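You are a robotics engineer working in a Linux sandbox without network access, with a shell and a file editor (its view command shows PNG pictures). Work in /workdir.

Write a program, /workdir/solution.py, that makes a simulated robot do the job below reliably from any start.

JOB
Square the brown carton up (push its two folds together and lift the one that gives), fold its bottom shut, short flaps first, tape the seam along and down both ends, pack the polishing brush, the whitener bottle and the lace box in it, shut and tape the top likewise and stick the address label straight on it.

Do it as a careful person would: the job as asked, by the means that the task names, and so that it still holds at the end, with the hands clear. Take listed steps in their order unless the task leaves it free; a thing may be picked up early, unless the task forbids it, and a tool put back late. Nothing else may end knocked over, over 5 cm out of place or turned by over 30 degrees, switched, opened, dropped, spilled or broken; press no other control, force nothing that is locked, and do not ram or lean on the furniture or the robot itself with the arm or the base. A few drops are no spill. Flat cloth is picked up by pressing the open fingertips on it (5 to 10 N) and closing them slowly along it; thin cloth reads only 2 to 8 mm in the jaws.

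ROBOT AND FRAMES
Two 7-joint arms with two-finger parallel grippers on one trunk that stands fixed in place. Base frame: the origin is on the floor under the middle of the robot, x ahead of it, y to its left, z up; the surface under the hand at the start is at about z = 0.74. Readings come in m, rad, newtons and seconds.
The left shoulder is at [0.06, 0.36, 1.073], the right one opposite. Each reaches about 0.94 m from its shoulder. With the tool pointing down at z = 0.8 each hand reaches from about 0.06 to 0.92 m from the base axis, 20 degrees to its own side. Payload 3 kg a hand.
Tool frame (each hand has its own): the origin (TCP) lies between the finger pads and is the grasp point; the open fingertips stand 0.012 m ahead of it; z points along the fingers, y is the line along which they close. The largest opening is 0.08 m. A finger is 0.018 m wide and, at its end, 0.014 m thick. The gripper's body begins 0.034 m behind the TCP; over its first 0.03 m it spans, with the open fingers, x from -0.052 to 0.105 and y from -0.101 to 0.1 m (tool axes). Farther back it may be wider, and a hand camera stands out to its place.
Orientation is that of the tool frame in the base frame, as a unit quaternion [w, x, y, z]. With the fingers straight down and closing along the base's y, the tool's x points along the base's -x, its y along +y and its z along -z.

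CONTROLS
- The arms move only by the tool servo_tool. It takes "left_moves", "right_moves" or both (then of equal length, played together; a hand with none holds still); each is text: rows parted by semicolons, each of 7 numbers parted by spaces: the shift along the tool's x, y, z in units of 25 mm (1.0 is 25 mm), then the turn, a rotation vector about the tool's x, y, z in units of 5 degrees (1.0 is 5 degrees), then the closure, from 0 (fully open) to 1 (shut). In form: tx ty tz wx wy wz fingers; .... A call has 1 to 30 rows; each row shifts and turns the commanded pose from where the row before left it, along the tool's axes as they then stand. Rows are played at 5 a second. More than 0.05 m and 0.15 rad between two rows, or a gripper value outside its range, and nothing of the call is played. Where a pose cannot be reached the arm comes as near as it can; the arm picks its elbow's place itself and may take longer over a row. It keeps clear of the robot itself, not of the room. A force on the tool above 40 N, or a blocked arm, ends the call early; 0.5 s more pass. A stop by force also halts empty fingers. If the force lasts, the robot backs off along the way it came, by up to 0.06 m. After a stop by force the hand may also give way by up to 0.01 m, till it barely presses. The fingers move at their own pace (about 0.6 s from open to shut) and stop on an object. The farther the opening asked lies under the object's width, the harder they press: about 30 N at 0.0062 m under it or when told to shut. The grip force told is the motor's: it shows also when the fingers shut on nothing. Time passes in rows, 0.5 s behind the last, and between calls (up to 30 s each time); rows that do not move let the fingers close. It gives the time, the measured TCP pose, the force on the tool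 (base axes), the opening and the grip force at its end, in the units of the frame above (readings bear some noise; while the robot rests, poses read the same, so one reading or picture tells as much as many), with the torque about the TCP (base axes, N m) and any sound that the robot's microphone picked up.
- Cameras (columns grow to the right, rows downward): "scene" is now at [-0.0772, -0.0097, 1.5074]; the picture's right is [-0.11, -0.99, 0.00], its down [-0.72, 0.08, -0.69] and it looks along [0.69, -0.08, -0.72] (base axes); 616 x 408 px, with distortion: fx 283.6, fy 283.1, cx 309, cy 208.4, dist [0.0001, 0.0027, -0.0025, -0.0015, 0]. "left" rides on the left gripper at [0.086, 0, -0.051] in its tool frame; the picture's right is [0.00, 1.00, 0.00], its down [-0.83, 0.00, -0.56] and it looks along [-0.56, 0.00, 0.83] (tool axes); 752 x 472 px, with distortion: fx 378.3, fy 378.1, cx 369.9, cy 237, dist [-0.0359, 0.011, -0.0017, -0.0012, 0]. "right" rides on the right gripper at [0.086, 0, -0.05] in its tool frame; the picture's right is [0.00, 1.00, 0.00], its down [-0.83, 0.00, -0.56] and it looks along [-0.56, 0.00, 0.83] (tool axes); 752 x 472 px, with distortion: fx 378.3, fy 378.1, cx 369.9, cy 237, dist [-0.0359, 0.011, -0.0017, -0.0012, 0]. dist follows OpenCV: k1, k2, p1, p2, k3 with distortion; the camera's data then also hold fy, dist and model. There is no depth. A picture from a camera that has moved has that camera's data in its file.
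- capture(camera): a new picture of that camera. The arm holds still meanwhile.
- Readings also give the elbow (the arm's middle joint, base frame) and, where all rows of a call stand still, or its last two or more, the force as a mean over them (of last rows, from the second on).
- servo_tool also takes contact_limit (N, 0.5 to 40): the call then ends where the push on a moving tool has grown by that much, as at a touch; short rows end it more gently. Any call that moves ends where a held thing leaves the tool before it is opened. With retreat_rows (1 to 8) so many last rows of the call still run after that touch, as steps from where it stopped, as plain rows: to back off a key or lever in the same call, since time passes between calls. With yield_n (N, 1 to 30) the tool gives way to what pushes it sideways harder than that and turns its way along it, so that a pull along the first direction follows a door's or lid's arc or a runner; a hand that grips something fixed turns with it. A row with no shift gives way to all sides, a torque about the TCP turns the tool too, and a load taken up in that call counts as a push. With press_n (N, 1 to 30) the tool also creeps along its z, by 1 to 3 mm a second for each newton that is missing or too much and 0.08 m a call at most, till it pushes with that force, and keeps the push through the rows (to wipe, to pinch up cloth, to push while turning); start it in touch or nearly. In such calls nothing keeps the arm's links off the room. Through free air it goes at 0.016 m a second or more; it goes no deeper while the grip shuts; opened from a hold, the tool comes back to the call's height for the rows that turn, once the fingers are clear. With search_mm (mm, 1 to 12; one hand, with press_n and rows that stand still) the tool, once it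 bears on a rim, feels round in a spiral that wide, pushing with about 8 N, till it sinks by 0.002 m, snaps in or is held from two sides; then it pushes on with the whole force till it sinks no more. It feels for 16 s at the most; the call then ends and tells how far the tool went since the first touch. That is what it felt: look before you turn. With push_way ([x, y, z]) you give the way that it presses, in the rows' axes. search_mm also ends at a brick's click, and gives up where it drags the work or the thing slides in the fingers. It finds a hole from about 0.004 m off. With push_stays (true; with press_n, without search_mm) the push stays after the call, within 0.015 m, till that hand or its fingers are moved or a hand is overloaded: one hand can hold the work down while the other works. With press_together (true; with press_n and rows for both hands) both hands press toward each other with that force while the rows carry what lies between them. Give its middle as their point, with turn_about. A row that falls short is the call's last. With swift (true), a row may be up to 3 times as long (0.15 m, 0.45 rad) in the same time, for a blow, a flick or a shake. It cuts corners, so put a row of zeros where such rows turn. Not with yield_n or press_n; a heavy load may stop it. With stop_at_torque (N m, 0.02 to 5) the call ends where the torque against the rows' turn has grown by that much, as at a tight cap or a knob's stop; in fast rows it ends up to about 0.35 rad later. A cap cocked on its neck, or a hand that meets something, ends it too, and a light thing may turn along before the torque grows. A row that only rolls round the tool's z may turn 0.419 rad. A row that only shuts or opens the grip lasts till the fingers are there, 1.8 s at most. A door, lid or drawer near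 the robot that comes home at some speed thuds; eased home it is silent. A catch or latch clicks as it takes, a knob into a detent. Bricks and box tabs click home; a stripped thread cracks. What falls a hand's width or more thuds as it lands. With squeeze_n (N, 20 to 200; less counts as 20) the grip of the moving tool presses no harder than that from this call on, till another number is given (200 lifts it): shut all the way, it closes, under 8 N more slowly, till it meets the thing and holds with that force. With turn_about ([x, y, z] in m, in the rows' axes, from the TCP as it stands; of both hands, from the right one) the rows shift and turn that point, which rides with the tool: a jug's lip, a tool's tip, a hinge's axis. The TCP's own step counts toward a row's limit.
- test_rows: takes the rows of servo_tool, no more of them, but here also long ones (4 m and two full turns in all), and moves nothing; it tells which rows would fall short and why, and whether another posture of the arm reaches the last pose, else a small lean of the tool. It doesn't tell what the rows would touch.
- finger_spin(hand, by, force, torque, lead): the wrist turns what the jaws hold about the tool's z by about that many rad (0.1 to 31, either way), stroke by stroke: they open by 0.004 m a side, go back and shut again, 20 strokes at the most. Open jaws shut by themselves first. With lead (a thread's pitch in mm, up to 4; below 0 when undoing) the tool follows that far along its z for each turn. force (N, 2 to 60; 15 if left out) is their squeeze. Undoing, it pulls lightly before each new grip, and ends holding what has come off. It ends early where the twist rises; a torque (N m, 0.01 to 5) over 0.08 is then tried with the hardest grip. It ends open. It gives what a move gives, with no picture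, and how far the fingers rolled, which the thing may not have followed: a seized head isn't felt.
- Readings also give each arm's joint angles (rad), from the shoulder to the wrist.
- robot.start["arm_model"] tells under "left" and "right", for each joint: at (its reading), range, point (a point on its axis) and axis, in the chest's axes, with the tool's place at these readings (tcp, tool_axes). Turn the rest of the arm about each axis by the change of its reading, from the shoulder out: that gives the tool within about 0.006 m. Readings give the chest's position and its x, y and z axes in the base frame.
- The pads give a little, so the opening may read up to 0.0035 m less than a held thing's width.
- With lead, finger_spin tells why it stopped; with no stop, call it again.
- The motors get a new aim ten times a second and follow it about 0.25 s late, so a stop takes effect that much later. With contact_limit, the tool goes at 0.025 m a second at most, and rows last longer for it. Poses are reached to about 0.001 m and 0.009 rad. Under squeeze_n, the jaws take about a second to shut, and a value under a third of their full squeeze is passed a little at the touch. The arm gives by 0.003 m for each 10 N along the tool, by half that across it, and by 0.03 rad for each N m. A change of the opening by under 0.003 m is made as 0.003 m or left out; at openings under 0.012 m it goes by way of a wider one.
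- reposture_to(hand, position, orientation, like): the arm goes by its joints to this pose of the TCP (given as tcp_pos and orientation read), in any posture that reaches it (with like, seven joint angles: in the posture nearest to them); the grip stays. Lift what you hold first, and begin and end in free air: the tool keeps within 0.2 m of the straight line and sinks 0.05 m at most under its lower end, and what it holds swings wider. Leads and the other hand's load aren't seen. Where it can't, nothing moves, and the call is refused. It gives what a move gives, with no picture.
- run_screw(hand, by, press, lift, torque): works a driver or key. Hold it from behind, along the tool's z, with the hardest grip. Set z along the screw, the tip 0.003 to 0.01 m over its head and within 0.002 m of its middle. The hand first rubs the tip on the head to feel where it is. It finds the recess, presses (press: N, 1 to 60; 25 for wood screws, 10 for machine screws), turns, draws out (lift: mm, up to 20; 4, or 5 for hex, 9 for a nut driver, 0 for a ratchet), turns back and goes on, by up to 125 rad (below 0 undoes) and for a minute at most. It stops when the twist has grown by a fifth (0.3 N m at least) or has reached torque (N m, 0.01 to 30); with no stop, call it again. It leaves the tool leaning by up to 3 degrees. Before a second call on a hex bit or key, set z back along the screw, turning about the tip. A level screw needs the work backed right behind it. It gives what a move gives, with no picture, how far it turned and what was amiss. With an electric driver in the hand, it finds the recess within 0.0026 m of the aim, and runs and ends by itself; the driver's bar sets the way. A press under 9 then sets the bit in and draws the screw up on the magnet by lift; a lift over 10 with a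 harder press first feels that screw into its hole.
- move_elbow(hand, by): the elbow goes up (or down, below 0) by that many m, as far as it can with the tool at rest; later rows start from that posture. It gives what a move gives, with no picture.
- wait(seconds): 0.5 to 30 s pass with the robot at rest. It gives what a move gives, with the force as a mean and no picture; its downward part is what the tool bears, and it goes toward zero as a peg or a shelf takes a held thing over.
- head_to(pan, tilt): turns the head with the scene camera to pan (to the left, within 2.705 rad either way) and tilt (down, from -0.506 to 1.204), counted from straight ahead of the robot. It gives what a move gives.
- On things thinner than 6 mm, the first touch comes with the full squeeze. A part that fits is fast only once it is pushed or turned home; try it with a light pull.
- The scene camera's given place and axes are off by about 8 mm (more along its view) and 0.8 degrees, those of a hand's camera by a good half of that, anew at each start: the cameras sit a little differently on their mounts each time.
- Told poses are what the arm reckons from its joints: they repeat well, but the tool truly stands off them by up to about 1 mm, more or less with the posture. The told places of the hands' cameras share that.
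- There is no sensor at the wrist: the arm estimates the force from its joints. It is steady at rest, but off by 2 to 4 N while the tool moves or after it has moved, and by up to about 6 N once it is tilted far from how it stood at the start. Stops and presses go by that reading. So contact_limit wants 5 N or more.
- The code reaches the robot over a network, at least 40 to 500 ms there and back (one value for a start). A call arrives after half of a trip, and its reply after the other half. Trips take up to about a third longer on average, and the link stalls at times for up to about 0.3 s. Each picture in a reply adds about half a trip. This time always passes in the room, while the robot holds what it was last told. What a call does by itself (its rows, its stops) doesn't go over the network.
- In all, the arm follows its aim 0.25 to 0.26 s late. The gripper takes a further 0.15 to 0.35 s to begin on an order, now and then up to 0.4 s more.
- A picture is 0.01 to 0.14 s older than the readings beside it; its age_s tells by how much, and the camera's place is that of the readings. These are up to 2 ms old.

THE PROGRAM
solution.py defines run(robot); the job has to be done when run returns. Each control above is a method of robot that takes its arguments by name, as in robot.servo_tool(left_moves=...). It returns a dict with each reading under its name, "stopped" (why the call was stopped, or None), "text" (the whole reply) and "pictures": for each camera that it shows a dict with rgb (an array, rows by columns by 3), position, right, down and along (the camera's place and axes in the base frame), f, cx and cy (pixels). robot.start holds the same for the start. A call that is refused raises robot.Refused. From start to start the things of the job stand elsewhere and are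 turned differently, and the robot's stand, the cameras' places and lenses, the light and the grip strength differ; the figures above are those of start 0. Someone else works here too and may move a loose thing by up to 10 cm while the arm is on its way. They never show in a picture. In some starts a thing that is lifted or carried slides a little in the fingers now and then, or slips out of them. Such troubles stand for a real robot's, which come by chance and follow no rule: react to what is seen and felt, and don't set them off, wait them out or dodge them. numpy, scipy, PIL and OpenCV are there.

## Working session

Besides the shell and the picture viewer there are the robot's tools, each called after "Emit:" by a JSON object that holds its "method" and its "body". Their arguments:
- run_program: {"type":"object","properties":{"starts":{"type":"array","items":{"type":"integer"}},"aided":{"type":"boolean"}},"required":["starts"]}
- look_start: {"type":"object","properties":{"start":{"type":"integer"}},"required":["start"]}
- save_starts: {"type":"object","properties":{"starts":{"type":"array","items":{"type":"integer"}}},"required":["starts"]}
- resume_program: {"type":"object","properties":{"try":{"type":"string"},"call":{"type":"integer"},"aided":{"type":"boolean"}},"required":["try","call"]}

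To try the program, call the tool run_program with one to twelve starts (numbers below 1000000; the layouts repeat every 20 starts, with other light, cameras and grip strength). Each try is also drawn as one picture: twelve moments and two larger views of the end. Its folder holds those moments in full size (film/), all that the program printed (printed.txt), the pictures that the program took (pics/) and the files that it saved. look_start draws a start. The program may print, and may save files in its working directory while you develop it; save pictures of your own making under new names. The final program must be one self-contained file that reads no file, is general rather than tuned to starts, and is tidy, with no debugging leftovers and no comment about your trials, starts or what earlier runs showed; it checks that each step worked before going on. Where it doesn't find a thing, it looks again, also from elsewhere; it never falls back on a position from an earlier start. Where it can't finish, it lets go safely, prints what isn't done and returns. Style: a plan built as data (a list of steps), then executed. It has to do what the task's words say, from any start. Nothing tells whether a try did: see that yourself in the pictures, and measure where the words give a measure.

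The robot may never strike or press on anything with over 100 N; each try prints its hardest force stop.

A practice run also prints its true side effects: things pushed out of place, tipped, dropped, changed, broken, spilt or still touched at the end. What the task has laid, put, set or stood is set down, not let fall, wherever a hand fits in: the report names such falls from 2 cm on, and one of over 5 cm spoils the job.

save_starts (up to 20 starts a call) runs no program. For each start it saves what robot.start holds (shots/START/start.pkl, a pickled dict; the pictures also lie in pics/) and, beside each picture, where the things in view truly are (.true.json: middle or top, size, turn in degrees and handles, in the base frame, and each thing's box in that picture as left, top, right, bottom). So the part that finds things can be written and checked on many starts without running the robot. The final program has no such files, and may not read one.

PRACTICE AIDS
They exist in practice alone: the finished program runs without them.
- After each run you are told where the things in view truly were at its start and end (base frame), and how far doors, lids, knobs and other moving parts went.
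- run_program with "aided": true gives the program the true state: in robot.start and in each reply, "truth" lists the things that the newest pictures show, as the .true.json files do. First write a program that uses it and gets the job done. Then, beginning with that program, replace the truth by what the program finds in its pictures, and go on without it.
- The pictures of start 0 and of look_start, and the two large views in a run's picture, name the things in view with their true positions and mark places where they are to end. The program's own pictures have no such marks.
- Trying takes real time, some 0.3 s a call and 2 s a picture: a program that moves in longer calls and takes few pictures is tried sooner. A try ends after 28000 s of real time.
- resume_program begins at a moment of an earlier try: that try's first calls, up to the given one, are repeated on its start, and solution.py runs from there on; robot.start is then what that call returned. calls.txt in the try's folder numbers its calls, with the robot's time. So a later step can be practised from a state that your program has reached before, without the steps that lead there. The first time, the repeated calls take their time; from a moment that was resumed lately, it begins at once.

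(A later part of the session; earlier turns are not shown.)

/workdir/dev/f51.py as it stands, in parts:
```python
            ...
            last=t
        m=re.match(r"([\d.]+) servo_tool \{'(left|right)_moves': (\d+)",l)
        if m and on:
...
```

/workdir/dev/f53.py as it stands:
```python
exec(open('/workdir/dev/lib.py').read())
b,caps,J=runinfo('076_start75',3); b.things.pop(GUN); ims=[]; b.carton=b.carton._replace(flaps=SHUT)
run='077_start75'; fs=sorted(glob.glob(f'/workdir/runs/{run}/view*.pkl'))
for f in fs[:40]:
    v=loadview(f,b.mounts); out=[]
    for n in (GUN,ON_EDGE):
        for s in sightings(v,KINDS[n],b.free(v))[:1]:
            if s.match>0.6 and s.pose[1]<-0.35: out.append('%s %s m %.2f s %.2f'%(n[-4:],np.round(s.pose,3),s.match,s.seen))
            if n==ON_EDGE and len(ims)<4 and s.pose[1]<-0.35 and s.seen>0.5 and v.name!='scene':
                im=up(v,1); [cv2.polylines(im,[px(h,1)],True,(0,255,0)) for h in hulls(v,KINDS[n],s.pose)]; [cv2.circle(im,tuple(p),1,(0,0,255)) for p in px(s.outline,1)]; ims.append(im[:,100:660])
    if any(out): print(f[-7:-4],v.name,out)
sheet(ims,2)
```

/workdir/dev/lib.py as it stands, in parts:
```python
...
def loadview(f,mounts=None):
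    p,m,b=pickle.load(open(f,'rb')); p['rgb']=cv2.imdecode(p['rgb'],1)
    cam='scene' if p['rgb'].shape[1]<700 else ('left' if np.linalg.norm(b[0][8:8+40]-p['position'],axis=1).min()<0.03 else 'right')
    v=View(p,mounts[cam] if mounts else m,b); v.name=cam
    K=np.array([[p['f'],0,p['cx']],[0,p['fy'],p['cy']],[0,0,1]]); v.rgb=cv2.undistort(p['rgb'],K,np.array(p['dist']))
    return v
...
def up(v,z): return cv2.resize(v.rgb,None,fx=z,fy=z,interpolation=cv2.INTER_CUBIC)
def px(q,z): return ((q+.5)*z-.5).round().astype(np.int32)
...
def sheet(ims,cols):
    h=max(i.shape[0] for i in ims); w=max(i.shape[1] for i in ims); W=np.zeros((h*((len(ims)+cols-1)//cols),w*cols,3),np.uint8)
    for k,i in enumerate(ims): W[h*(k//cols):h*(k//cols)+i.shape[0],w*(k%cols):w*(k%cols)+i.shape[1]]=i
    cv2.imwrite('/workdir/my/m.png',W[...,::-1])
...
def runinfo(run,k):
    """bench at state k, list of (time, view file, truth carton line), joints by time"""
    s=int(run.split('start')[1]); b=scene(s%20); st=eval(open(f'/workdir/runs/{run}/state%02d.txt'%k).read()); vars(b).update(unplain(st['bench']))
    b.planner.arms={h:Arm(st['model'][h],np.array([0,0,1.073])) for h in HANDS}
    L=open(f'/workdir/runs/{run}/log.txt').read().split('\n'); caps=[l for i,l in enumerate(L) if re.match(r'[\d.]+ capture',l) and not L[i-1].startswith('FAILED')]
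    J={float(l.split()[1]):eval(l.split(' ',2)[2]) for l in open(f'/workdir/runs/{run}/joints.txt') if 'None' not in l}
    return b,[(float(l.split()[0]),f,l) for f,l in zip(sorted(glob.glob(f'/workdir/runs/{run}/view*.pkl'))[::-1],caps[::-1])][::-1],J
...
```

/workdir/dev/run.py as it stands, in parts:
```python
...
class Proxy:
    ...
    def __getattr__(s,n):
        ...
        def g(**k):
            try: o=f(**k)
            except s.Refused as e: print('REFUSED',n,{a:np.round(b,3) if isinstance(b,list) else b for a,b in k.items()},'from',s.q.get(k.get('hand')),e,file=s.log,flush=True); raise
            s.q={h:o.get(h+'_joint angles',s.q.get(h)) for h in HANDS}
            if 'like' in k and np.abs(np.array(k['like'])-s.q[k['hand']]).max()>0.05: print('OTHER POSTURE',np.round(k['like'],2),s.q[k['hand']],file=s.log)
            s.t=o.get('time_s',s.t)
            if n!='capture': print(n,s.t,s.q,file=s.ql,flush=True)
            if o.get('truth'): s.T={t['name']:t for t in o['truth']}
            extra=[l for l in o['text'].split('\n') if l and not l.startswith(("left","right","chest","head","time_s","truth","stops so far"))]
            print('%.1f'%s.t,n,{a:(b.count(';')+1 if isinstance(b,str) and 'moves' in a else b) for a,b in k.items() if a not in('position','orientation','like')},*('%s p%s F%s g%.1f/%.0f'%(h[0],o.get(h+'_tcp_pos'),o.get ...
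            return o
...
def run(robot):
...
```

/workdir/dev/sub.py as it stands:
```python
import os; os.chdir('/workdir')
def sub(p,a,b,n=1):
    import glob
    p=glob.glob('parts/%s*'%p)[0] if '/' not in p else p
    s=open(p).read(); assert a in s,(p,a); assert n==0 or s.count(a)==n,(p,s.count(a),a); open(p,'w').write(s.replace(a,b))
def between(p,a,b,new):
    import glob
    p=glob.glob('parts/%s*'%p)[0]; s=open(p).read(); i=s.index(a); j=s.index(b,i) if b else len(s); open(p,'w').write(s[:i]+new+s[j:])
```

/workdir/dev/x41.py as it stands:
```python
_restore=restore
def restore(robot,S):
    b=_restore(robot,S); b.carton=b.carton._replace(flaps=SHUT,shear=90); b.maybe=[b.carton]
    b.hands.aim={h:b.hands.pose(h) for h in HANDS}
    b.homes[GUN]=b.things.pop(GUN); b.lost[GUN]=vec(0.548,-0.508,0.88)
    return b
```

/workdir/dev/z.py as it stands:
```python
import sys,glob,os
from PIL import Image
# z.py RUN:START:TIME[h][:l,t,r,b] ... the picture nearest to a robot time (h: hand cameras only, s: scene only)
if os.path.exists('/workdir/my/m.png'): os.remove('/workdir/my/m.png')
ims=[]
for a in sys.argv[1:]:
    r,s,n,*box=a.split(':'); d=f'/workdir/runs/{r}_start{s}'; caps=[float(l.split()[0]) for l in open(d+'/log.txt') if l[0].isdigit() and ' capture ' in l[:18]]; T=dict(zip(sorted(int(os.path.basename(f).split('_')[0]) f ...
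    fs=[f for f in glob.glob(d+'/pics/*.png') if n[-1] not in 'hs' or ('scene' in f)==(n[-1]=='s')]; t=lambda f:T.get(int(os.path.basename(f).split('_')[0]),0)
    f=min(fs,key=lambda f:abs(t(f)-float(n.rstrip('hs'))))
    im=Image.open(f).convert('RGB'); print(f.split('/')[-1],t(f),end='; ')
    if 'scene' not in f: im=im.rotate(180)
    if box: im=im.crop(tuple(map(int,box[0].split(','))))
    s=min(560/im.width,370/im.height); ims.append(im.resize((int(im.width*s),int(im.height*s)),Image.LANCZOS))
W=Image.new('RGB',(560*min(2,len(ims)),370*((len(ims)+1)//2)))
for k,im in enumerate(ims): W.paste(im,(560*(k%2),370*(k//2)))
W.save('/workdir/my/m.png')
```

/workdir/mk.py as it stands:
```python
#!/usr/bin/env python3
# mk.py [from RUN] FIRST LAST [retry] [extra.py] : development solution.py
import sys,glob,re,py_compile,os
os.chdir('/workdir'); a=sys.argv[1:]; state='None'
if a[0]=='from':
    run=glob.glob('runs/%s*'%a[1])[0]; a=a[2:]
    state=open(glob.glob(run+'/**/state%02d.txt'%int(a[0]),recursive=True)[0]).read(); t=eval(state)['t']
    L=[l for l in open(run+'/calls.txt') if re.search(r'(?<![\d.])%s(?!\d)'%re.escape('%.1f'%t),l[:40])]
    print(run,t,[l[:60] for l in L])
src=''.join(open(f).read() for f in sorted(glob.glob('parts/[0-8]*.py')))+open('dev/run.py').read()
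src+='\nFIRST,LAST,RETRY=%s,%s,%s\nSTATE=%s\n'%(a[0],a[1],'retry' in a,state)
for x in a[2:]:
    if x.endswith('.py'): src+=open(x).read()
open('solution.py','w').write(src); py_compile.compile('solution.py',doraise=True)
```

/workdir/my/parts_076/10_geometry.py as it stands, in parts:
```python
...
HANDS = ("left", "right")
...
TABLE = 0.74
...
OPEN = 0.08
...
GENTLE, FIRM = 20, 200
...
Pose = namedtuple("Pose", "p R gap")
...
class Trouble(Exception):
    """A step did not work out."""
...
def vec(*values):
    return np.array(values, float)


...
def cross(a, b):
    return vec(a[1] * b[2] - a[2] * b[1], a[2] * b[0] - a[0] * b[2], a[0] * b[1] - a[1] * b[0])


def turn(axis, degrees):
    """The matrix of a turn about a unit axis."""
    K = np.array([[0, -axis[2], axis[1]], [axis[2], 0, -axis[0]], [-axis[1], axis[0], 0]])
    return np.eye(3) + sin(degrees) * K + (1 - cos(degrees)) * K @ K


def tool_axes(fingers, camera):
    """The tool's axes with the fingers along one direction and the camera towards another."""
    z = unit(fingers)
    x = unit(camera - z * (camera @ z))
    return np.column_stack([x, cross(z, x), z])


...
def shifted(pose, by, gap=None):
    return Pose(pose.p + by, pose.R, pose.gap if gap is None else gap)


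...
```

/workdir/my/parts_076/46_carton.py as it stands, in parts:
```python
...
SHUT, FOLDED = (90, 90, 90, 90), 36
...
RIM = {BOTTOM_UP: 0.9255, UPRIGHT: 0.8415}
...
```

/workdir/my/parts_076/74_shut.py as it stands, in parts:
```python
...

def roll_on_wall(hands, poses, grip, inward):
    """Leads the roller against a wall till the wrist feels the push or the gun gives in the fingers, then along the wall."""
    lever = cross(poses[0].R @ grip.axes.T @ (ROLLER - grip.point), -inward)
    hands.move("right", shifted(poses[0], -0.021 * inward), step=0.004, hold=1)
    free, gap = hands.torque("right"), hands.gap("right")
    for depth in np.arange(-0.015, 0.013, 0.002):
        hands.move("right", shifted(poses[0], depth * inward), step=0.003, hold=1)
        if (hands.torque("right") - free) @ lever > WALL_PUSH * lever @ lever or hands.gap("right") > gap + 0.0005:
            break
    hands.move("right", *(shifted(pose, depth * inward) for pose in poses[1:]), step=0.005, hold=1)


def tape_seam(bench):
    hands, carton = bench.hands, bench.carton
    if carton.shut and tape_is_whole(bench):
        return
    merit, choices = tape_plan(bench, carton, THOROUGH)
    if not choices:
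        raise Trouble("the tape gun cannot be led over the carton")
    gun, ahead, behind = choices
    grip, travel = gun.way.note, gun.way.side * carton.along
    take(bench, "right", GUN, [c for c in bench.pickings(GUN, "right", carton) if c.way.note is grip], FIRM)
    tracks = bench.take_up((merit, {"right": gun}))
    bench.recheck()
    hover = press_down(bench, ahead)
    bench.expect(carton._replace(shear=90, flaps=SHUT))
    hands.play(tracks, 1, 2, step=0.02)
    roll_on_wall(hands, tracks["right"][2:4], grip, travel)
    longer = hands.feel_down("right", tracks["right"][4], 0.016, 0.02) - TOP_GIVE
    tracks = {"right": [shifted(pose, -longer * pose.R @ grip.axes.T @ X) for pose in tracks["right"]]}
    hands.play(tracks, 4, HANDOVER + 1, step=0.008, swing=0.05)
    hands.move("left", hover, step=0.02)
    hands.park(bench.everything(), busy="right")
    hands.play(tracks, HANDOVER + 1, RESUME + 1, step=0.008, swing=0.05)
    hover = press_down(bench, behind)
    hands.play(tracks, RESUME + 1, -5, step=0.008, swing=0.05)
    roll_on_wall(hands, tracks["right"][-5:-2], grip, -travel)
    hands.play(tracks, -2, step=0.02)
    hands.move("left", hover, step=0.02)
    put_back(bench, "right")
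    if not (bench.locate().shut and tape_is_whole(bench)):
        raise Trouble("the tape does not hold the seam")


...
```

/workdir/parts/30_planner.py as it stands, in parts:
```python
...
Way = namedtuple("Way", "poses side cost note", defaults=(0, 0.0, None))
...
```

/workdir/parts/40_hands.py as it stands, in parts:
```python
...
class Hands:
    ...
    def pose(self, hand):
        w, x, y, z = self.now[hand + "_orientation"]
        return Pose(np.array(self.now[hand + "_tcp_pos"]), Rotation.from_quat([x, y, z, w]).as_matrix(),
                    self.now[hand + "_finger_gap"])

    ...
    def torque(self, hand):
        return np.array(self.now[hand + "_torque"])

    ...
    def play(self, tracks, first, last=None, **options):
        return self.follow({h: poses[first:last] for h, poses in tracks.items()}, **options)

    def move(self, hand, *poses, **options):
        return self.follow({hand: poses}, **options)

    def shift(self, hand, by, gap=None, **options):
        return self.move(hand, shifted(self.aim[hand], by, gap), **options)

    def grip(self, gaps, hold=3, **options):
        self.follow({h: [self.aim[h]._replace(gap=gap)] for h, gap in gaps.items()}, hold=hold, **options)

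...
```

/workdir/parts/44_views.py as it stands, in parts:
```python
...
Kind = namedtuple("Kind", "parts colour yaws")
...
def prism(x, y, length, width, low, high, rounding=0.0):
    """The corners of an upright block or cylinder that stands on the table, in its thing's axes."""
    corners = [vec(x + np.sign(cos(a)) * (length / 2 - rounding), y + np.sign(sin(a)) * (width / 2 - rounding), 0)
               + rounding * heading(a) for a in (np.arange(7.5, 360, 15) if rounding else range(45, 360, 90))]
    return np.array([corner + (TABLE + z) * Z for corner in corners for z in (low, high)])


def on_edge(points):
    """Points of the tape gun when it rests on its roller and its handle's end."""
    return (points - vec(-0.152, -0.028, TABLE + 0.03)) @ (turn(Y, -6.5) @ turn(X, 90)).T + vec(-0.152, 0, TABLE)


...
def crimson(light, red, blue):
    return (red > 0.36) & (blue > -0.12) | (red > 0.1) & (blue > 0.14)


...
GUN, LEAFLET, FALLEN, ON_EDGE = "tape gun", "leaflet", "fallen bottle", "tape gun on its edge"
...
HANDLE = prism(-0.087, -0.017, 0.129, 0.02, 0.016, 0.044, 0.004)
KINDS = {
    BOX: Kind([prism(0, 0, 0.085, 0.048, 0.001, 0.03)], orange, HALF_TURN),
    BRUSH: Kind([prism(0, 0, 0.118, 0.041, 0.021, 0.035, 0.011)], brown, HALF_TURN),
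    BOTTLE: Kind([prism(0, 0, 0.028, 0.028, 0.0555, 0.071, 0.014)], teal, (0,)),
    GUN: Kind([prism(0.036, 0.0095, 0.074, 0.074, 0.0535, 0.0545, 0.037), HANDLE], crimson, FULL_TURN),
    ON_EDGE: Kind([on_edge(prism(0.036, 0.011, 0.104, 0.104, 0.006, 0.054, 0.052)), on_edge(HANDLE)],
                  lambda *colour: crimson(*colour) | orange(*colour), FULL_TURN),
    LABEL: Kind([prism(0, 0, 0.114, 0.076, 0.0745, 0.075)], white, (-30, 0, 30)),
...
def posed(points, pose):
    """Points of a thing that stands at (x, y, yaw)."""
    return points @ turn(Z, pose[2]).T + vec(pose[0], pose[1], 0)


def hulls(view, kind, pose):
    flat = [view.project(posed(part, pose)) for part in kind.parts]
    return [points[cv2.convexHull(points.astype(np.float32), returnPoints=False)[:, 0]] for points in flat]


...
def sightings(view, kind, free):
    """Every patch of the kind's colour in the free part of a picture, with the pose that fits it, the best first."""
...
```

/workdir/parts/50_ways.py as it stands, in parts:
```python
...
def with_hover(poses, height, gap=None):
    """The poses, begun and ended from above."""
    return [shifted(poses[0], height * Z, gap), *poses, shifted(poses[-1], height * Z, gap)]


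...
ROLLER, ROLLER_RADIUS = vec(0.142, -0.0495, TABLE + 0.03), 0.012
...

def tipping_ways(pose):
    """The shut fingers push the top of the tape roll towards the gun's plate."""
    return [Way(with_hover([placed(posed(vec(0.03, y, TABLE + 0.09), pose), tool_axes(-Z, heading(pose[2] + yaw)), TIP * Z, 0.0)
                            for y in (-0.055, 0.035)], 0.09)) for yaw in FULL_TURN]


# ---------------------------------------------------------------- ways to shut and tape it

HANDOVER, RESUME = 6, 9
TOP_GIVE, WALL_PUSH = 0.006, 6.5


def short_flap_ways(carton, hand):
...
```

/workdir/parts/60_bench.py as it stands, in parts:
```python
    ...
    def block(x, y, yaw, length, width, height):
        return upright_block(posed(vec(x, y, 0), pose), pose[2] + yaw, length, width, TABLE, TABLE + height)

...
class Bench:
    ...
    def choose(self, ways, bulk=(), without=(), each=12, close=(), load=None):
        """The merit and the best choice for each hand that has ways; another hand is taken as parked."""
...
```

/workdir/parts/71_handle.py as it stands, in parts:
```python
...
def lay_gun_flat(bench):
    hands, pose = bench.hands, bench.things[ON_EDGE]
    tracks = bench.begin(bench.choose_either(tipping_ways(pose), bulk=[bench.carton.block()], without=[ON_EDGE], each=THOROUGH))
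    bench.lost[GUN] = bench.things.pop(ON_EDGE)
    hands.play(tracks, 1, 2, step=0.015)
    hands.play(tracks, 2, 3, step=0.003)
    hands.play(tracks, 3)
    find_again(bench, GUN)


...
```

View /workdir/my/m.png

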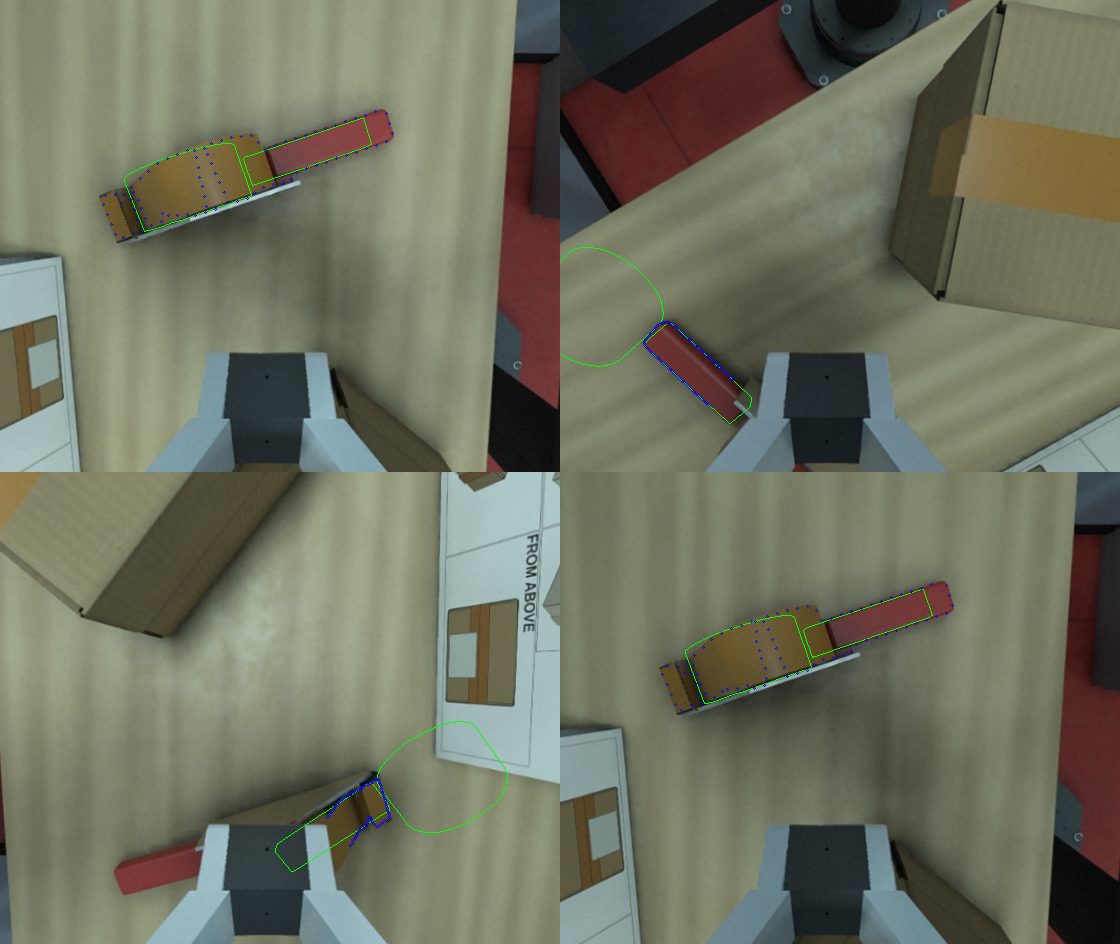

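```bash
cd /workdir && python3 - <<'E'
exec(open('/workdir/dev/sub.py').read())
sub('44','''    ON_EDGE: Kind([on_edge(prism(0.036, 0.011, 0.104, 0.104, 0.006, 0.054, 0.052)), on_edge(HANDLE)],
''','''    ON_EDGE: Kind([on_edge(part) for part in (prism(0.036, 0.011, 0.104, 0.104, 0.006, 0.054, 0.052), HANDLE,
                                              prism(0.115, -0.0495, 0.076, 0.024, 0.006, 0.054, 0.012))],
''')
between('50','def tipping_ways','# ---------------------------------------------------------------- ways to shut','''def tipping_ways(pose):
    """The fingers take the top of the tape roll, lean the gun over towards its plate and slide off."""
    pivot, ways = vec(0.03, 0.03, TABLE), []
    for camera in (1, -1):
        leans = [turn(X, -angle) for angle in (0, 0, 25, 50, 50)]
        poses = [Pose(posed(pivot + R @ vec(0, -0.03, 0.096), pose), turn(Z, pose[2]) @ R @ tool_axes(-Z, camera * X), gap)
                 for R, gap in zip(leans, (OPEN, 0, 0, 0, OPEN))]
        ways.append(Way(with_hover(poses + [shifted(poses[-1], -0.045 * poses[-1].R[:, 2])], 0.08)))
    return ways


''')
sub('71','''    hands.play(tracks, 1, 2, step=0.015)
    hands.play(tracks, 2, 3, step=0.003)
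    hands.play(tracks, 3)
''','''    if hands.play(tracks, 1, 2, step=0.005, contact_limit=10):
        raise Trouble("a hand came down on the tape gun")
    hands.play(tracks, 2, 3, hold=5, squeeze_n=FIRM)
    hands.play(tracks, 3, 5, step=0.01)
    hands.play(tracks, 5, 6, hold=4)
    hands.play(tracks, 6, step=0.008)
''')
E
python3 dev/f53.py; cat >> dev/x41.py <<'E'
TRIES=4
E
./mk.py from 076_start75 3 4 retry dev/x41.py
```

```text
001 scene ['edge [ 0.568 -0.528 20.003] m 0.64 s 1.02']
002 scene ['edge [ 0.567 -0.528 20.291] m 0.64 s 1.02']
003 right ['edge [ 0.569 -0.528 18.722] m 0.89 s 0.96']
004 right ['edge [ 0.603 -0.572 30.225] m 0.78 s 0.22']
008 right ['edge [ 0.532 -0.54  19.344] m 0.67 s 0.27']
010 scene ['edge [ 0.567 -0.527 20.496] m 0.64 s 1.02']
011 scene ['edge [ 0.567 -0.527 20.351] m 0.65 s 1.02']
012 right ['edge [ 0.57  -0.528 18.809] m 0.89 s 0.95']
013 right ['edge [   0.631   -0.547 -140.285] m 0.72 s 0.25']
017 right [' gun [ 0.566 -0.514 13.816] m 0.63 s 1.04', 'edge [ 0.57  -0.531 18.611] m 0.81 s 0.85']
018 right ['edge [   0.573   -0.53  -158.696] m 0.68 s 0.97']
019 right ['edge [ 0.574 -0.537 14.874] m 0.82 s 0.53']
020 scene ['edge [ 0.567 -0.528 20.183] m 0.64 s 1.02']
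021 scene ['edge [ 0.567 -0.527 20.65 ] m 0.64 s 1.02']
022 right ['edge [ 0.57  -0.529 18.825] m 0.89 s 0.96']
023 right ['edge [   0.631   -0.549 -139.515] m 0.72 s 0.26']
027 right ['edge [ 0.538 -0.538 19.298] m 0.72 s 0.26']
028 right ['edge [ 0.571 -0.534 16.459] m 0.78 s 0.57']
029 scene ['edge [ 0.567 -0.527 20.481] m 0.64 s 1.03']
030 scene ['edge [ 0.567 -0.528 20.396] m 0.64 s 1.02']
031 right ['edge [ 0.569 -0.529 19.031] m 0.89 s 0.96']
032 scene ['edge [ 0.566 -0.526 21.174] m 0.62 s 1.02']
034 right ['edge [ 0.542 -0.47  41.628] m 0.88 s 0.96']
040 right ['edge [   0.547   -0.464 -142.293] m 0.66 s 0.97']
runs/076_start75 492.9 ['194 492.9 s reposture_to\n']
```

Emit:
{"method": "resume_program", "body": {"try": "076_start75", "call": 310, "aided": true}}

```text
start 75: the program ran to its end; ended at 721 s after 17 calls; force stops 0; side effects: none; picture: runs/078_start75/film.png
truly, at the start (base frame, m): brown carton middle [0.444, -0.168, 0.742], turned -100.0 degrees; polishing brush middle [0.394, 0.13, 0.759], turned -47.0 degrees; brown carton inside top [0.4, -0.161, 0.828], turned -100.0 degrees; whitener bottle middle [0.494, 0.02, 0.775], turned -37.0 degrees; lace box middle [0.563, 0.262, 0.755], turned -49.0 degrees; address label middle [0.623, 0.101, 0.815], turned -61.0 degrees; brown carton back top flap middle [0.508, -0.351, 0.752], turned to 0.0 degrees (shut 90.0, open 0.0); red tape gun middle [0.581, -0.489, 0.769], turned 0.0 degrees; brown carton back wall middle [0.416, -0.336, 0.752], turned to 178.0 degrees (shut 90.0, open 0.0); brown carton front top flap middle [0.537, -0.184, 0.742], turned to 0.0 degrees (shut 90.0, open 0.0); brown carton left top flap middle [0.539, -0.149, 0.749], turned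 to 0.0 degrees (shut 90.0, open 0.0); label feeder middle [0.646, 0.114, 0.777], turned -61.0 degrees; brown carton left wall middle [0.45, -0.134, 0.749], turned to 2.0 degrees (shut 90.0, open 0.0); brown carton back bottom flap middle [0.323, -0.32, 0.752], turned to 0.0 degrees (shut 90.0, open 0.0); steel rod middle [0.505, 0.402, 0.762], turned 0.0 degrees; leaflet middle [0.862, -0.225, 0.873], turned -88.0 degrees
truly, at the end (base frame, m): brown carton middle [0.422, -0.108, 0.876], turned -129.0 degrees; polishing brush middle [0.394, 0.13, 0.759], turned -47.0 degrees; brown carton inside top [0.489, -0.162, 0.921], turned -129.0 degrees; whitener bottle middle [0.51, 0.071, 0.775], turned -60.0 degrees; lace box middle [0.563, 0.262, 0.755], turned -49.0 degrees; address label middle [0.623, 0.101, 0.815], turned -61.0 degrees; brown carton right bottom flap middle [0.439, -0.225, 0.918], turned to 97.1 degrees (shut 90.0, open 0.0); brown carton right wall middle [0.412, -0.258, 0.876], turned to 89.1 degrees (shut 90.0, open 0.0)
truly, parts that move: brown carton back top flap turns from 90 (shut) to 0 (open) degrees: 0 at the start, 0 to 1.1 on the way, 1.1 at the end; brown carton back wall turns from 90 (shut) to 0 (open) degrees: 178 at the start, 90.9 to 178 on the way, 90.9 at the end; brown carton front top flap turns from 90 (shut) to 0 (open) degrees: 0 at the start, 0 to 0 on the way, 0 at the end; brown carton left top flap turns from 90 (shut) to 0 (open) degrees: 0 at the start, 0 to 0 on the way, 0 at the end; brown carton left wall turns from 90 (shut) to 0 (open) degrees: 2 at the start, 2 to 2 on the way, 2 at the end; brown carton back bottom flap turns from 90 (shut) to 0 (open) degrees: 0 at the start, 0 to 90.6 on the way, 90.6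 at the end; brown carton right bottom flap turns from 90 (shut) to 0 (open) degrees: 97.1 at the start, 97.1 to 97.1 on the way, 97.1 at the end; brown carton right wall turns from 90 (shut) to 0 (open) degrees: 89.1 at the start, 89.1 to 89.1 on the way, 89.1 at the end
FAILED 3 need t=701 Trouble('the tape gun is not to be found') ['need:1853']
Trouble while trying to tape the bottom: the tape gun is not to be found
Trouble while trying to tape the bottom: the arms cannot reach there
Trouble while trying to tape the bottom: the arms cannot reach there
Trouble while trying to tape the bottom: the arms cannot reach there
Trouble while trying to tape the bottom: the arms cannot reach there
GAVE UP at 3 tape the bottom
```

```bash
cd /workdir && python3 - <<'E'
exec(open('/workdir/dev/sub.py').read())
sub('50','''    for camera in (1, -1):
        leans = [turn(X, -angle) for angle in (0, 0, 25, 50, 50)]''','''    for camera, angle in itertools.product((1, -1), (45, 33)):
        leans = [turn(X, -angle * k) for k in (0, 0, 0.5, 1, 1)]''')
sub('50','''-0.045 * poses[-1].R[:, 2])], 0.08)))''','''-0.035 * poses[-1].R[:, 2])], 0.08), cost=0.02 * (45 - angle)))''')
E
python3 - <<'E'
exec(open('/workdir/dev/lib.py').read())
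b,caps,J=runinfo('076_start75',3); b.things.pop(GUN); b.carton=b.carton._replace(flaps=SHUT); p=vec(0.569,-0.528,18.7)
for w in tipping_ways(p):
    print([round(b.choose({h:[w]},bulk=bulk,each=60)[0],2) for h in HANDS for bulk in ([],[b.carton.block()])])
E
```

```text
[0, 0, np.float64(1.16), np.float64(0.57)]
[0, 0, np.float64(0.92), np.float64(0.96)]
[0, 0, np.float64(1.28), np.float64(0.6)]
[0, 0, np.float64(1.04), np.float64(1.01)]
```

```bash
cd /workdir && ./mk.py from 076_start75 3 4 retry dev/x41.py
```

```text
runs/076_start75 492.9 ['194 492.9 s reposture_to\n']
```

Emit:
{"method": "resume_program", "body": {"try": "076_start75", "call": 310, "aided": true}}

```text
start 75: the program ran to its end; ended at 1086 s after 211 calls; force stops 0; side effects: none; picture: runs/079_start75/film.png
truly, at the start (base frame, m): brown carton middle [0.444, -0.168, 0.742], turned -100.0 degrees; polishing brush middle [0.394, 0.13, 0.759], turned -47.0 degrees; brown carton inside top [0.4, -0.161, 0.828], turned -100.0 degrees; whitener bottle middle [0.494, 0.02, 0.775], turned -37.0 degrees; lace box middle [0.563, 0.262, 0.755], turned -49.0 degrees; address label middle [0.623, 0.101, 0.815], turned -61.0 degrees; brown carton back top flap middle [0.508, -0.351, 0.752], turned to 0.0 degrees (shut 90.0, open 0.0); red tape gun middle [0.581, -0.489, 0.769], turned 0.0 degrees; brown carton back wall middle [0.416, -0.336, 0.752], turned to 178.0 degrees (shut 90.0, open 0.0); brown carton front top flap middle [0.537, -0.184, 0.742], turned to 0.0 degrees (shut 90.0, open 0.0); brown carton left top flap middle [0.539, -0.149, 0.749], turned to 0.0 degrees (shut 90.0, open 0.0); label feeder middle [0.646, 0.114, 0.777], turned -61.0 degrees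; brown carton left wall middle [0.45, -0.134, 0.749], turned to 2.0 degrees (shut 90.0, open 0.0); brown carton back bottom flap middle [0.323, -0.32, 0.752], turned to 0.0 degrees (shut 90.0, open 0.0); steel rod middle [0.505, 0.402, 0.762], turned 0.0 degrees; leaflet middle [0.862, -0.225, 0.873], turned -88.0 degrees
truly, at the end (base frame, m): brown carton middle [0.422, -0.109, 0.876], turned -129.0 degrees; polishing brush middle [0.394, 0.13, 0.759], turned -47.0 degrees; brown carton inside top [0.49, -0.163, 0.921], turned -129.0 degrees; whitener bottle middle [0.51, 0.071, 0.775], turned -60.0 degrees; lace box middle [0.563, 0.262, 0.755], turned -49.0 degrees; address label middle [0.623, 0.101, 0.815], turned -61.0 degrees; brown carton left wall middle [0.566, -0.069, 0.876], turned to 89.1 degrees (shut 90.0, open 0.0); brown carton left bottom flap middle [0.538, -0.102, 0.919], turned to 95.1 degrees (shut 90.0, open 0.0); label feeder middle [0.646, 0.114, 0.777], turned -61.0 degrees; brown carton front bottom flap middle [0.456, -0.136, 0.927], turned to 90.5 degrees (shut 90.0, open 0.0); brown carton left top flap middle [0.566, -0.069, 0.787], turned to -1.2 degrees (shut 90.0, open 0.0); brown carton back bottom flap middle [0.523, -0.192, 0.927], turned to 90.5 degrees (shut 90.0, open 0.0); brown carton back wall middle [0.556, -0.219, 0.876], turned to 90.9 degrees (shut 90.0, open 0.0); brown carton front top flap middle [0.422, -0.108, 0.783], turned to -0.3 degrees (shut 90.0, open 0.0); brown carton right bottom flap middle [0.44, -0.226, 0.919], turned to 95.2 degrees (shut 90.0, open 0.0); brown carton back top flap middle [0.555, -0.219, 0.783], turned to 1.5 degrees (shut 90.0, open 0.0)
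truly, parts that move: brown carton back top flap turns from 90 (shut) to 0 (open) degrees: 0 at the start, 0 to 2.5 on the way, 1.5 at the end; brown carton back wall turns from 90 (shut) to 0 (open) degrees: 178 at the start, 90.9 to 178 on the way, 90.9 at the end; brown carton front top flap turns from 90 (shut) to 0 (open) degrees: 0 at the start, -1.2 to 0.2 on the way, -0.3 at the end; brown carton left top flap turns from 90 (shut) to 0 (open) degrees: 0 at the start, -1.2 to 0 on the way, -1.2 at the end; brown carton left wall turns from 90 (shut) to 0 (open) degrees: 2 at the start, 2 to 89.1 on the way, 89.1 at the end; brown carton back bottom flap turns from 90 (shut) to 0 (open) degrees: 0 at the start, 0 to 90.6 on the way, 90.5 at the end; brown carton right bottom flap turns from 90 (shut) to 0 (open) degrees: 97.1 at the start, 95.2 to 97.1 on the way, 95.2 at the end; brown carton right wall turns from 90 (shut) to 0 (open) degrees: 89.1 at the start, 89.1 to 89.1 on the way, 89.1 at the end
FAILED 3 need t=701 Trouble('the tape gun is not to be found') ['need:1853']
Trouble while trying to tape the bottom: the tape gun is not to be found
FAILED 3 tape_seam t=901 Trouble('the tape does not hold the seam') ['tape_seam:2269']
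Trouble while trying to tape the bottom: the tape does not hold the seam
ALL DONE bottom up 0.4884 -0.1661 yaw -128.8 sh 90.0 fl [90. 90. 90. 90.] | [0.422, -0.109, 0.876] -129.0/90 LW=89 LBF=95 FBF=90 BBF=90 RBF=95
```

```bash
cd /workdir && awk '$1>770 && $1<903' runs/079_start75/log.txt | grep -v "reposture\|test_rows" | sed -e "s/servo_tool {'//; s/_moves'://; s/ l p\[[^]]*\] F\[[^]]*\] g[0-9./]*//" | cut -c1-150 | head -70
```

```text
771.5 capture {'camera': 'scene'} [0.422, -0.108, 0.876] -129.0/90 LBF=96 LW=89 FBF=91 BBF=91 RBF=97
774.8 left 4} r p[0.611, -0.012, 1.1443] F[-2.2, 0.6, -2.8] g22.0/23 []
784.6 left 2} r p[0.6109, -0.0119, 1.1443] F[-2.3, 0.4, -2.7] g22.0/23 []
788.0 left 14} r p[0.6107, -0.0118, 1.1445] F[-2.4, 0.3, -2.7] g22.0/23 []
790.0 right 6} r p[0.5975, -0.0278, 1.0456] F[-1.9, 1.4, -2.6] g22.0/22 []
791.5 right 4} r p[0.5923, -0.0341, 1.0468] F[-1.6, 1.9, -3.0] g22.0/23 []
792.8 right 3} r p[0.5887, -0.0392, 1.0463] F[-1.2, 1.7, -2.7] g22.0/23 []
793.9 right 2} r p[0.5876, -0.0399, 1.0464] F[0.2, 3.0, -2.5] g22.0/23 []
795.0 right 2} r p[0.5863, -0.0412, 1.0462] F[0.7, 4.3, -2.6] g22.0/23 []
796.0 right 2} r p[0.5858, -0.0428, 1.0467] F[1.1, 4.9, -2.2] g22.0/23 []
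797.1 right 2} r p[0.584, -0.0444, 1.0472] F[1.4, 4.6, -2.9] g22.3/23 []
798.1 right 2} r p[0.5831, -0.0457, 1.0472] F[1.6, 5.4, -1.8] g22.3/23 []
799.2 right 2} r p[0.582, -0.0474, 1.047] F[1.5, 5.5, -1.9] g22.6/23 []
803.7 right 19} r p[0.5797, -0.0499, 1.1289] F[-1.3, 1.1, -3.6] g22.0/23 []
804.8 right 2} r p[0.5779, -0.0526, 1.1262] F[-0.3, 0.9, -2.7] g22.0/23 []
806.2 right 4} r p[0.5776, -0.0532, 1.1233] F[-1.3, 1.2, -2.7] g22.0/23 []
807.7 right 4} r p[0.5779, -0.0528, 1.1202] F[-1.4, 0.8, -2.3] g22.0/23 []
809.1 right 4} r p[0.5781, -0.0526, 1.1168] F[-1.7, 1.2, -1.4] g22.0/23 []
810.6 right 4} r p[0.5784, -0.0529, 1.1155] F[-0.8, 1.4, 5.0] g22.0/23 ['heard: rip']
813.6 right 12} r p[0.5315, -0.1114, 1.1173] F[-0.3, 2.9, 11.3] g22.0/24 ['heard: rip']
815.3 left 5} r p[0.5315, -0.1114, 1.1173] F[-0.6, 3.2, 12.5] g22.0/23 []
828.8 right 27} r p[0.4089, -0.265, 1.101] F[-1.3, 2.9, 5.5] g22.3/23 ['heard: rip, rip, rip']
831.1 left 4} r p[0.4089, -0.2649, 1.101] F[-1.7, 2.6, 5.8] g22.3/23 []
837.0 left 2} r p[0.4085, -0.2649, 1.1011] F[-2.5, 0.8, 7.3] g22.3/24 []
838.9 left 6} r p[0.4086, -0.265, 1.101] F[-1.7, 0.5, 6.8] g22.3/23 []
844.8 right 26} r p[0.3059, -0.3913, 1.0263] F[-2.3, 0.4, -2.9] g22.0/23 ['heard: rip, rip']
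846.0 right 3} r p[0.3103, -0.386, 1.0256] F[-3.0, -0.8, -3.6] g22.0/23 []
847.5 right 3} r p[0.3147, -0.3813, 1.0264] F[-3.6, -0.6, -4.4] g22.0/23 []
848.5 right 2} r p[0.3154, -0.3803, 1.0258] F[-3.6, -0.4, -3.9] g22.0/22 []
849.6 right 2} r p[0.3174, -0.3781, 1.0258] F[-3.4, 0.1, -3.9] g22.0/23 []
850.6 right 2} r p[0.318, -0.3774, 1.0263] F[-3.4, 0.0, -3.9] g22.0/23 []
851.7 right 2} r p[0.3188, -0.376, 1.0263] F[-4.7, -2.5, -3.8] g22.0/23 []
852.8 right 2} r p[0.3202, -0.3746, 1.0262] F[-5.6, -3.0, -3.7] g22.3/23 ['heard: rip']
853.8 right 2} r p[0.3215, -0.3729, 1.026] F[-4.8, -2.2, -3.5] g22.6/23 ['heard: rip']
857.9 right 17} r p[0.3235, -0.3711, 0.9842] F[-4.7, -0.6, -2.6] g23.2/23 ['heard: rip, rip']
860.7 right 11} r p[0.321, -0.3735, 1.1521] F[-1.5, 1.0, -3.2] g22.6/23 ['heard: snap']
862.0 left 3} r p[0.3213, -0.3736, 1.1516] F[-1.5, 1.3, -2.9] g22.3/23 []
880.7 right 5} r p[0.5481, -0.5079, 0.7895] F[-1.2, -0.2, -4.3] g22.0/22 []
881.9 right 3} r p[0.5493, -0.508, 0.7781] F[-0.3, 0.1, -2.0] g22.0/23 []
884.0 right 7} r p[0.5487, -0.5082, 0.7717] F[1.6, 0.7, -1.5] g22.0/23 []
886.8 right 4} r p[0.5484, -0.5072, 0.7705] F[0.8, 0.3, -0.9] g58.0/0 []
888.5 right 5} r p[0.5475, -0.5077, 0.8797] F[-0.6, 1.8, -2.0] g58.0/0 []
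891.1 capture {'camera': 'scene'} [0.422, -0.108, 0.876] -129.0/90 RBF=96
894.8 capture {'camera': 'right'} [0.422, -0.108, 0.876] -129.0/90 RBF=96 BBF=90 FBF=90 LBF=95
901.2 capture {'camera': 'left'} [0.422, -0.108, 0.876] -129.0/90 LBF=95 LW=89 FBF=90 BBF=90 RBF=96
901.2 capture {'camera': 'scene'} [0.422, -0.108, 0.876] -129.0/90 LBF=95 LW=89 FBF=90 BBF=90 RBF=96
```

```bash
cd /workdir && grep "capture.*camera': '[lr]" runs/079_start75/log.txt | cut -c1-40 | tr '\n' ';'
```

```text
707.9 capture {'camera': 'right'} [0.422;731.8 capture {'camera': 'right'} [0.422;737.8 capture {'camera': 'right'} [0.422;744.6 capture {'camera': 'left'} [0.422,;753.4 capture {'camera': 'right'} [0.422;894.8 capture {'camera': 'right'} [0.422;901.2 capture {'camera': 'left'} [0.422,;912.1 capture {'camera': 'right'} [0.422;918.0 capture {'camera': 'left'} [0.422,;927.9 capture {'camera': 'right'} [0.422;1078.7 capture {'camera': 'right'} [0.42;1086.1 capture {'camera': 'left'} [0.422;
```

```bash
cd /workdir && awk '$1>945 && $1<1005' runs/079_start75/log.txt | grep -v "reposture\|test_rows\|'left_m" | sed -e "s/servo_tool {'//; s/_moves'://; s/ l p\[[^]]*\] F\[[^]]*\] g[0-9./]*//" | cut -c1-150 | head -22; python3 dev/z.py 079:75:901.2h 079:75:1086.1h
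```

```text
949.9 capture {'camera': 'scene'} [0.422, -0.108, 0.876] -129.0/90 LBF=95 LW=89 FBF=90 BBF=90 RBF=96
965.5 right 6} r p[0.5987, -0.0286, 1.0484] F[-2.7, 0.3, -3.5] g22.0/23 []
967.0 right 4} r p[0.593, -0.0357, 1.0481] F[-1.7, 1.1, -3.8] g22.0/24 []
968.3 right 3} r p[0.5898, -0.0403, 1.048] F[-1.6, 1.2, -3.6] g22.0/23 []
969.3 right 2} r p[0.5887, -0.0412, 1.0484] F[-0.7, 2.5, -3.6] g22.0/23 []
970.4 right 2} r p[0.5874, -0.0428, 1.0486] F[0.4, 4.1, -3.6] g22.0/23 []
971.4 right 2} r p[0.5867, -0.0444, 1.0484] F[0.9, 4.6, -3.2] g22.0/23 []
972.5 right 2} r p[0.5855, -0.0456, 1.0486] F[0.9, 4.7, -3.1] g22.3/23 []
973.5 right 2} r p[0.5842, -0.047, 1.0491] F[0.7, 4.9, -3.7] g22.3/22 []
974.6 right 2} r p[0.5827, -0.0483, 1.0484] F[1.1, 4.9, -2.6] g22.6/23 []
979.0 right 19} r p[0.5792, -0.0507, 1.1304] F[-2.3, 1.0, -4.3] g22.0/23 ['heard: rip']
980.1 right 2} r p[0.5774, -0.0536, 1.1275] F[-2.2, 1.8, -3.3] g22.0/23 []
981.6 right 4} r p[0.578, -0.0534, 1.1246] F[-2.4, 0.7, -2.6] g22.0/22 []
983.1 right 4} r p[0.578, -0.0538, 1.1217] F[-1.9, 0.6, -2.3] g22.0/22 []
984.5 right 4} r p[0.5782, -0.0534, 1.119] F[-1.9, 0.5, -2.5] g22.0/23 []
986.0 right 4} r p[0.5778, -0.0538, 1.1163] F[-1.7, 0.6, -0.2] g22.0/23 []
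987.4 right 4} r p[0.5783, -0.0533, 1.1162] F[-1.8, 0.6, 6.9] g22.0/23 ['heard: rip']
990.5 right 12} r p[0.5309, -0.1113, 1.1182] F[-1.3, 3.8, 11.3] g22.0/23 ['heard: rip, rip']
464_left.png 901.2; 567_left.png 1086.1; 
```

View /workdir/my/m.png

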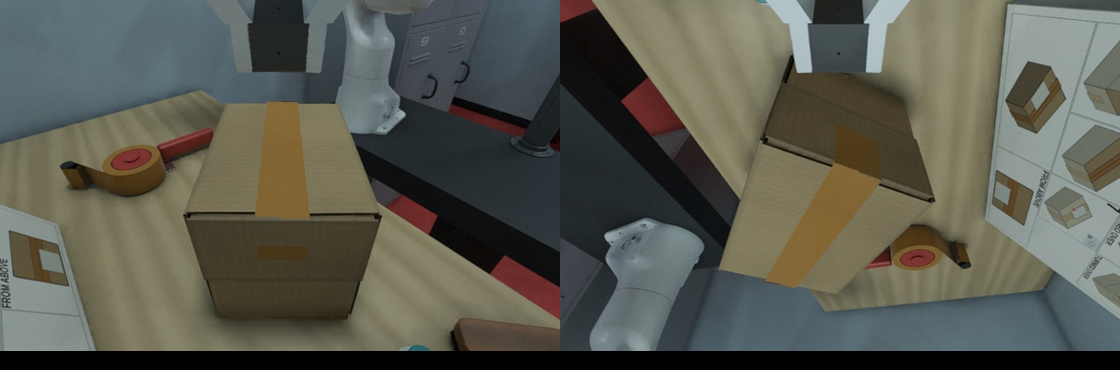

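```bash
cd /workdir && python3 - <<'E'
exec(open('/workdir/dev/sub.py').read())
between('74','def roll_on_wall','def tape_seam','''def roll_on_wall(hands, poses, grip, inward, rim):
    """Leads the roller along a wall bit by bit, each time so deep that the wrist feels it or the gun gives in the fingers."""
    def pressed():
        return (hands.torque("right") - free) @ lever > WALL_PUSH * lever @ lever or hands.gap("right") > gap + 0.0005

    roller = poses[0].R @ grip.axes.T @ (ROLLER - grip.point)
    lever = cross(roller, -inward)
    hands.move("right", shifted(poses[0], -0.021 * inward), step=0.004, hold=1)
    free, gap, depth = hands.torque("right"), hands.gap("right"), -0.015
    for a, b in zip(poses, poses[1:]):
        for point in np.linspace(a.p, b.p, 1 + math.ceil(math.dist(a.p, b.p) / 0.008)):
            hands.move("right", Pose(point + depth * inward, a.R, 0.0), step=0.004, hold=1)
            while point[2] + roller[2] < rim - 0.006 and depth < 0.016 and not pressed():
                depth += 0.002
                hands.shift("right", 0.002 * inward, hold=1)


''')
sub('74','roll_on_wall(hands, tracks["right"][2:4], grip, travel)','roll_on_wall(hands, tracks["right"][2:4], grip, travel, RIM[carton.stance])')
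sub('74','roll_on_wall(hands, tracks["right"][-5:-2], grip, -travel)','roll_on_wall(hands, tracks["right"][-5:-2], grip, -travel, RIM[carton.stance])')
sub('dev/run.py',"for h in HANDS if n!='capture'),","for h in HANDS if n!='capture'),'T%s'%o.get('right_torque') if n=='servo_tool' else '',")
E
./mk.py from 076_start75 3 4
```

```text
runs/076_start75 492.9 ['194 492.9 s reposture_to\n']
```

Emit:
{"method": "resume_program", "body": {"try": "076_start75", "call": 195, "aided": true}}

```text
start 75: the program ran to its end; ended at 501 s after 6 calls; force stops 0; side effects: none; picture: runs/080_start75/film.png
truly, at the start (base frame, m): brown carton middle [0.444, -0.168, 0.742], turned -100.0 degrees; polishing brush middle [0.394, 0.13, 0.759], turned -47.0 degrees; brown carton inside top [0.4, -0.161, 0.828], turned -100.0 degrees; whitener bottle middle [0.494, 0.02, 0.775], turned -37.0 degrees; lace box middle [0.563, 0.262, 0.755], turned -49.0 degrees; address label middle [0.623, 0.101, 0.815], turned -61.0 degrees; brown carton back top flap middle [0.508, -0.351, 0.752], turned to 0.0 degrees (shut 90.0, open 0.0); red tape gun middle [0.581, -0.489, 0.769], turned 0.0 degrees; brown carton back wall middle [0.416, -0.336, 0.752], turned to 178.0 degrees (shut 90.0, open 0.0); brown carton front top flap middle [0.537, -0.184, 0.742], turned to 0.0 degrees (shut 90.0, open 0.0); brown carton left top flap middle [0.539, -0.149, 0.749], turned to 0.0 degrees (shut 90.0, open 0.0); label feeder middle [0.646, 0.114, 0.777], turned -61.0 degrees; brown carton left wall middle [0.45, -0.134, 0.749], turned to 2.0 degrees (shut 90.0, open 0.0); brown carton back bottom flap middle [0.323, -0.32, 0.752], turned to 0.0 degrees (shut 90.0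, open 0.0); steel rod middle [0.505, 0.402, 0.762], turned 0.0 degrees; leaflet middle [0.862, -0.225, 0.873], turned -88.0 degrees
truly, at the end (base frame, m): brown carton middle [0.42, -0.105, 0.876], turned -129.0 degrees; polishing brush middle [0.394, 0.13, 0.759], turned -47.0 degrees; whitener bottle middle [0.51, 0.071, 0.775], turned -60.0 degrees; lace box middle [0.563, 0.262, 0.755], turned -49.0 degrees; address label middle [0.623, 0.101, 0.815], turned -61.0 degrees; red tape gun middle [0.581, -0.489, 0.769], turned 0.0 degrees; brown carton right wall middle [0.411, -0.257, 0.876], turned to 88.2 degrees (shut 90.0, open 0.0); brown carton back wall middle [0.553, -0.217, 0.876], turned to 91.8 degrees (shut 90.0, open 0.0); brown carton right top flap middle [0.411, -0.257, 0.787], turned to 0.2 degrees (shut 90.0, open 0.0); brown carton right bottom flap middle [0.438, -0.224, 0.921], turned to 93.5 degrees (shut 90.0, open 0.0); brown carton back bottom flap middle [0.527, -0.197, 0.955], turned to 49.2 degrees (shut 90.0, open 0.0); brown carton front bottom flap middle [0.445, -0.125, 0.956], turned to 47.6 degrees (shut 90.0, open 0.0); brown carton left bottom flap middle [0.535, -0.099, 0.92], turned to 93.8 degrees (shut 90.0, open 0.0); leaflet middle [0.862, -0.225, 0.873], turned -88.0 degrees; brown carton front top flap middle [0.421, -0.106, 0.783], turned to 1.2 degrees (shut 90.0, open 0.0); brown carton left wall middle [0.563, -0.066, 0.876], turned to 88.2 degrees (shut 90.0, open 0.0)
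truly, parts that move: brown carton back top flap turns from 90 (shut) to 0 (open) degrees: 0 at the start, -5.1 to 0.4 on the way, -0.2 at the end; brown carton back wall turns from 90 (shut) to 0 (open) degrees: 178 at the start, 45.8 to 178 on the way, 91.8 at the end; brown carton front top flap turns from 90 (shut) to 0 (open) degrees: 0 at the start, 0 to 2.7 on the way, 1.2 at the end; brown carton left top flap turns from 90 (shut) to 0 (open) degrees: 0 at the start, -2.1 to 0 on the way, -1.3 at the end; brown carton left wall turns from 90 (shut) to 0 (open) degrees: 2 at the start, 2 to 134.2 on the way, 88.2 at the end; brown carton back bottom flap turns from 90 (shut) to 0 (open) degrees: 0 at the start, -6.7 to 85.8 on the way, 49.2 at the end; brown carton left bottom flap turns from 90 (shut) to 0 (open) degrees: 0 at the start, -0.1 to 154.9 on the way, 93.8 at the end; brown carton front bottom flap turns from 90 (shut) to 0 (open) degrees: 0 at the start, 0 to 83.6 on the way, 47.6 at the end
FAILED 3 tape_seam t=499 Trouble('the tape gun is not under the hand') ['tape_seam:2254', 'take:1715']
Trouble('the tape gun is not under the hand') ['g:2597', 'tape_seam:2254', 'take:1715']
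GAVE UP at 3 tape the bottom
```

```bash
cd /workdir && cat > dev/f54.py <<'E'
exec(open('/workdir/dev/lib.py').read())
b,caps,J=runinfo('076_start75',3); ims=[]
f=sorted(glob.glob('/workdir/runs/080_start75/view*.pkl'))[-1]; v=loadview(f,b.mounts); print(b.things[GUN])
im=up(v,1)
for s in sightings(v,KINDS[GUN],b.free(v)): print(s.pose,s.match,s.seen); [cv2.polylines(im,[px(h,1)],True,(0,255,0)) for h in hulls(v,KINDS[GUN],s.pose)]
m=crimson(*np.moveaxis(v.colour,2,0)); im2=np.dstack([m*255,b.free(v)*120,0*m]).astype(np.uint8)
sheet([im,im2],2)
E
python3 dev/f54.py
```

```text
[ 0.58 -0.49  0.36]
[ 0.58  -0.489  0.393] 0.9863655531087476 0.2979482437545638
[ 0.58  -0.489  0.393] 0.9863655531087476 0.2979482437545638
```

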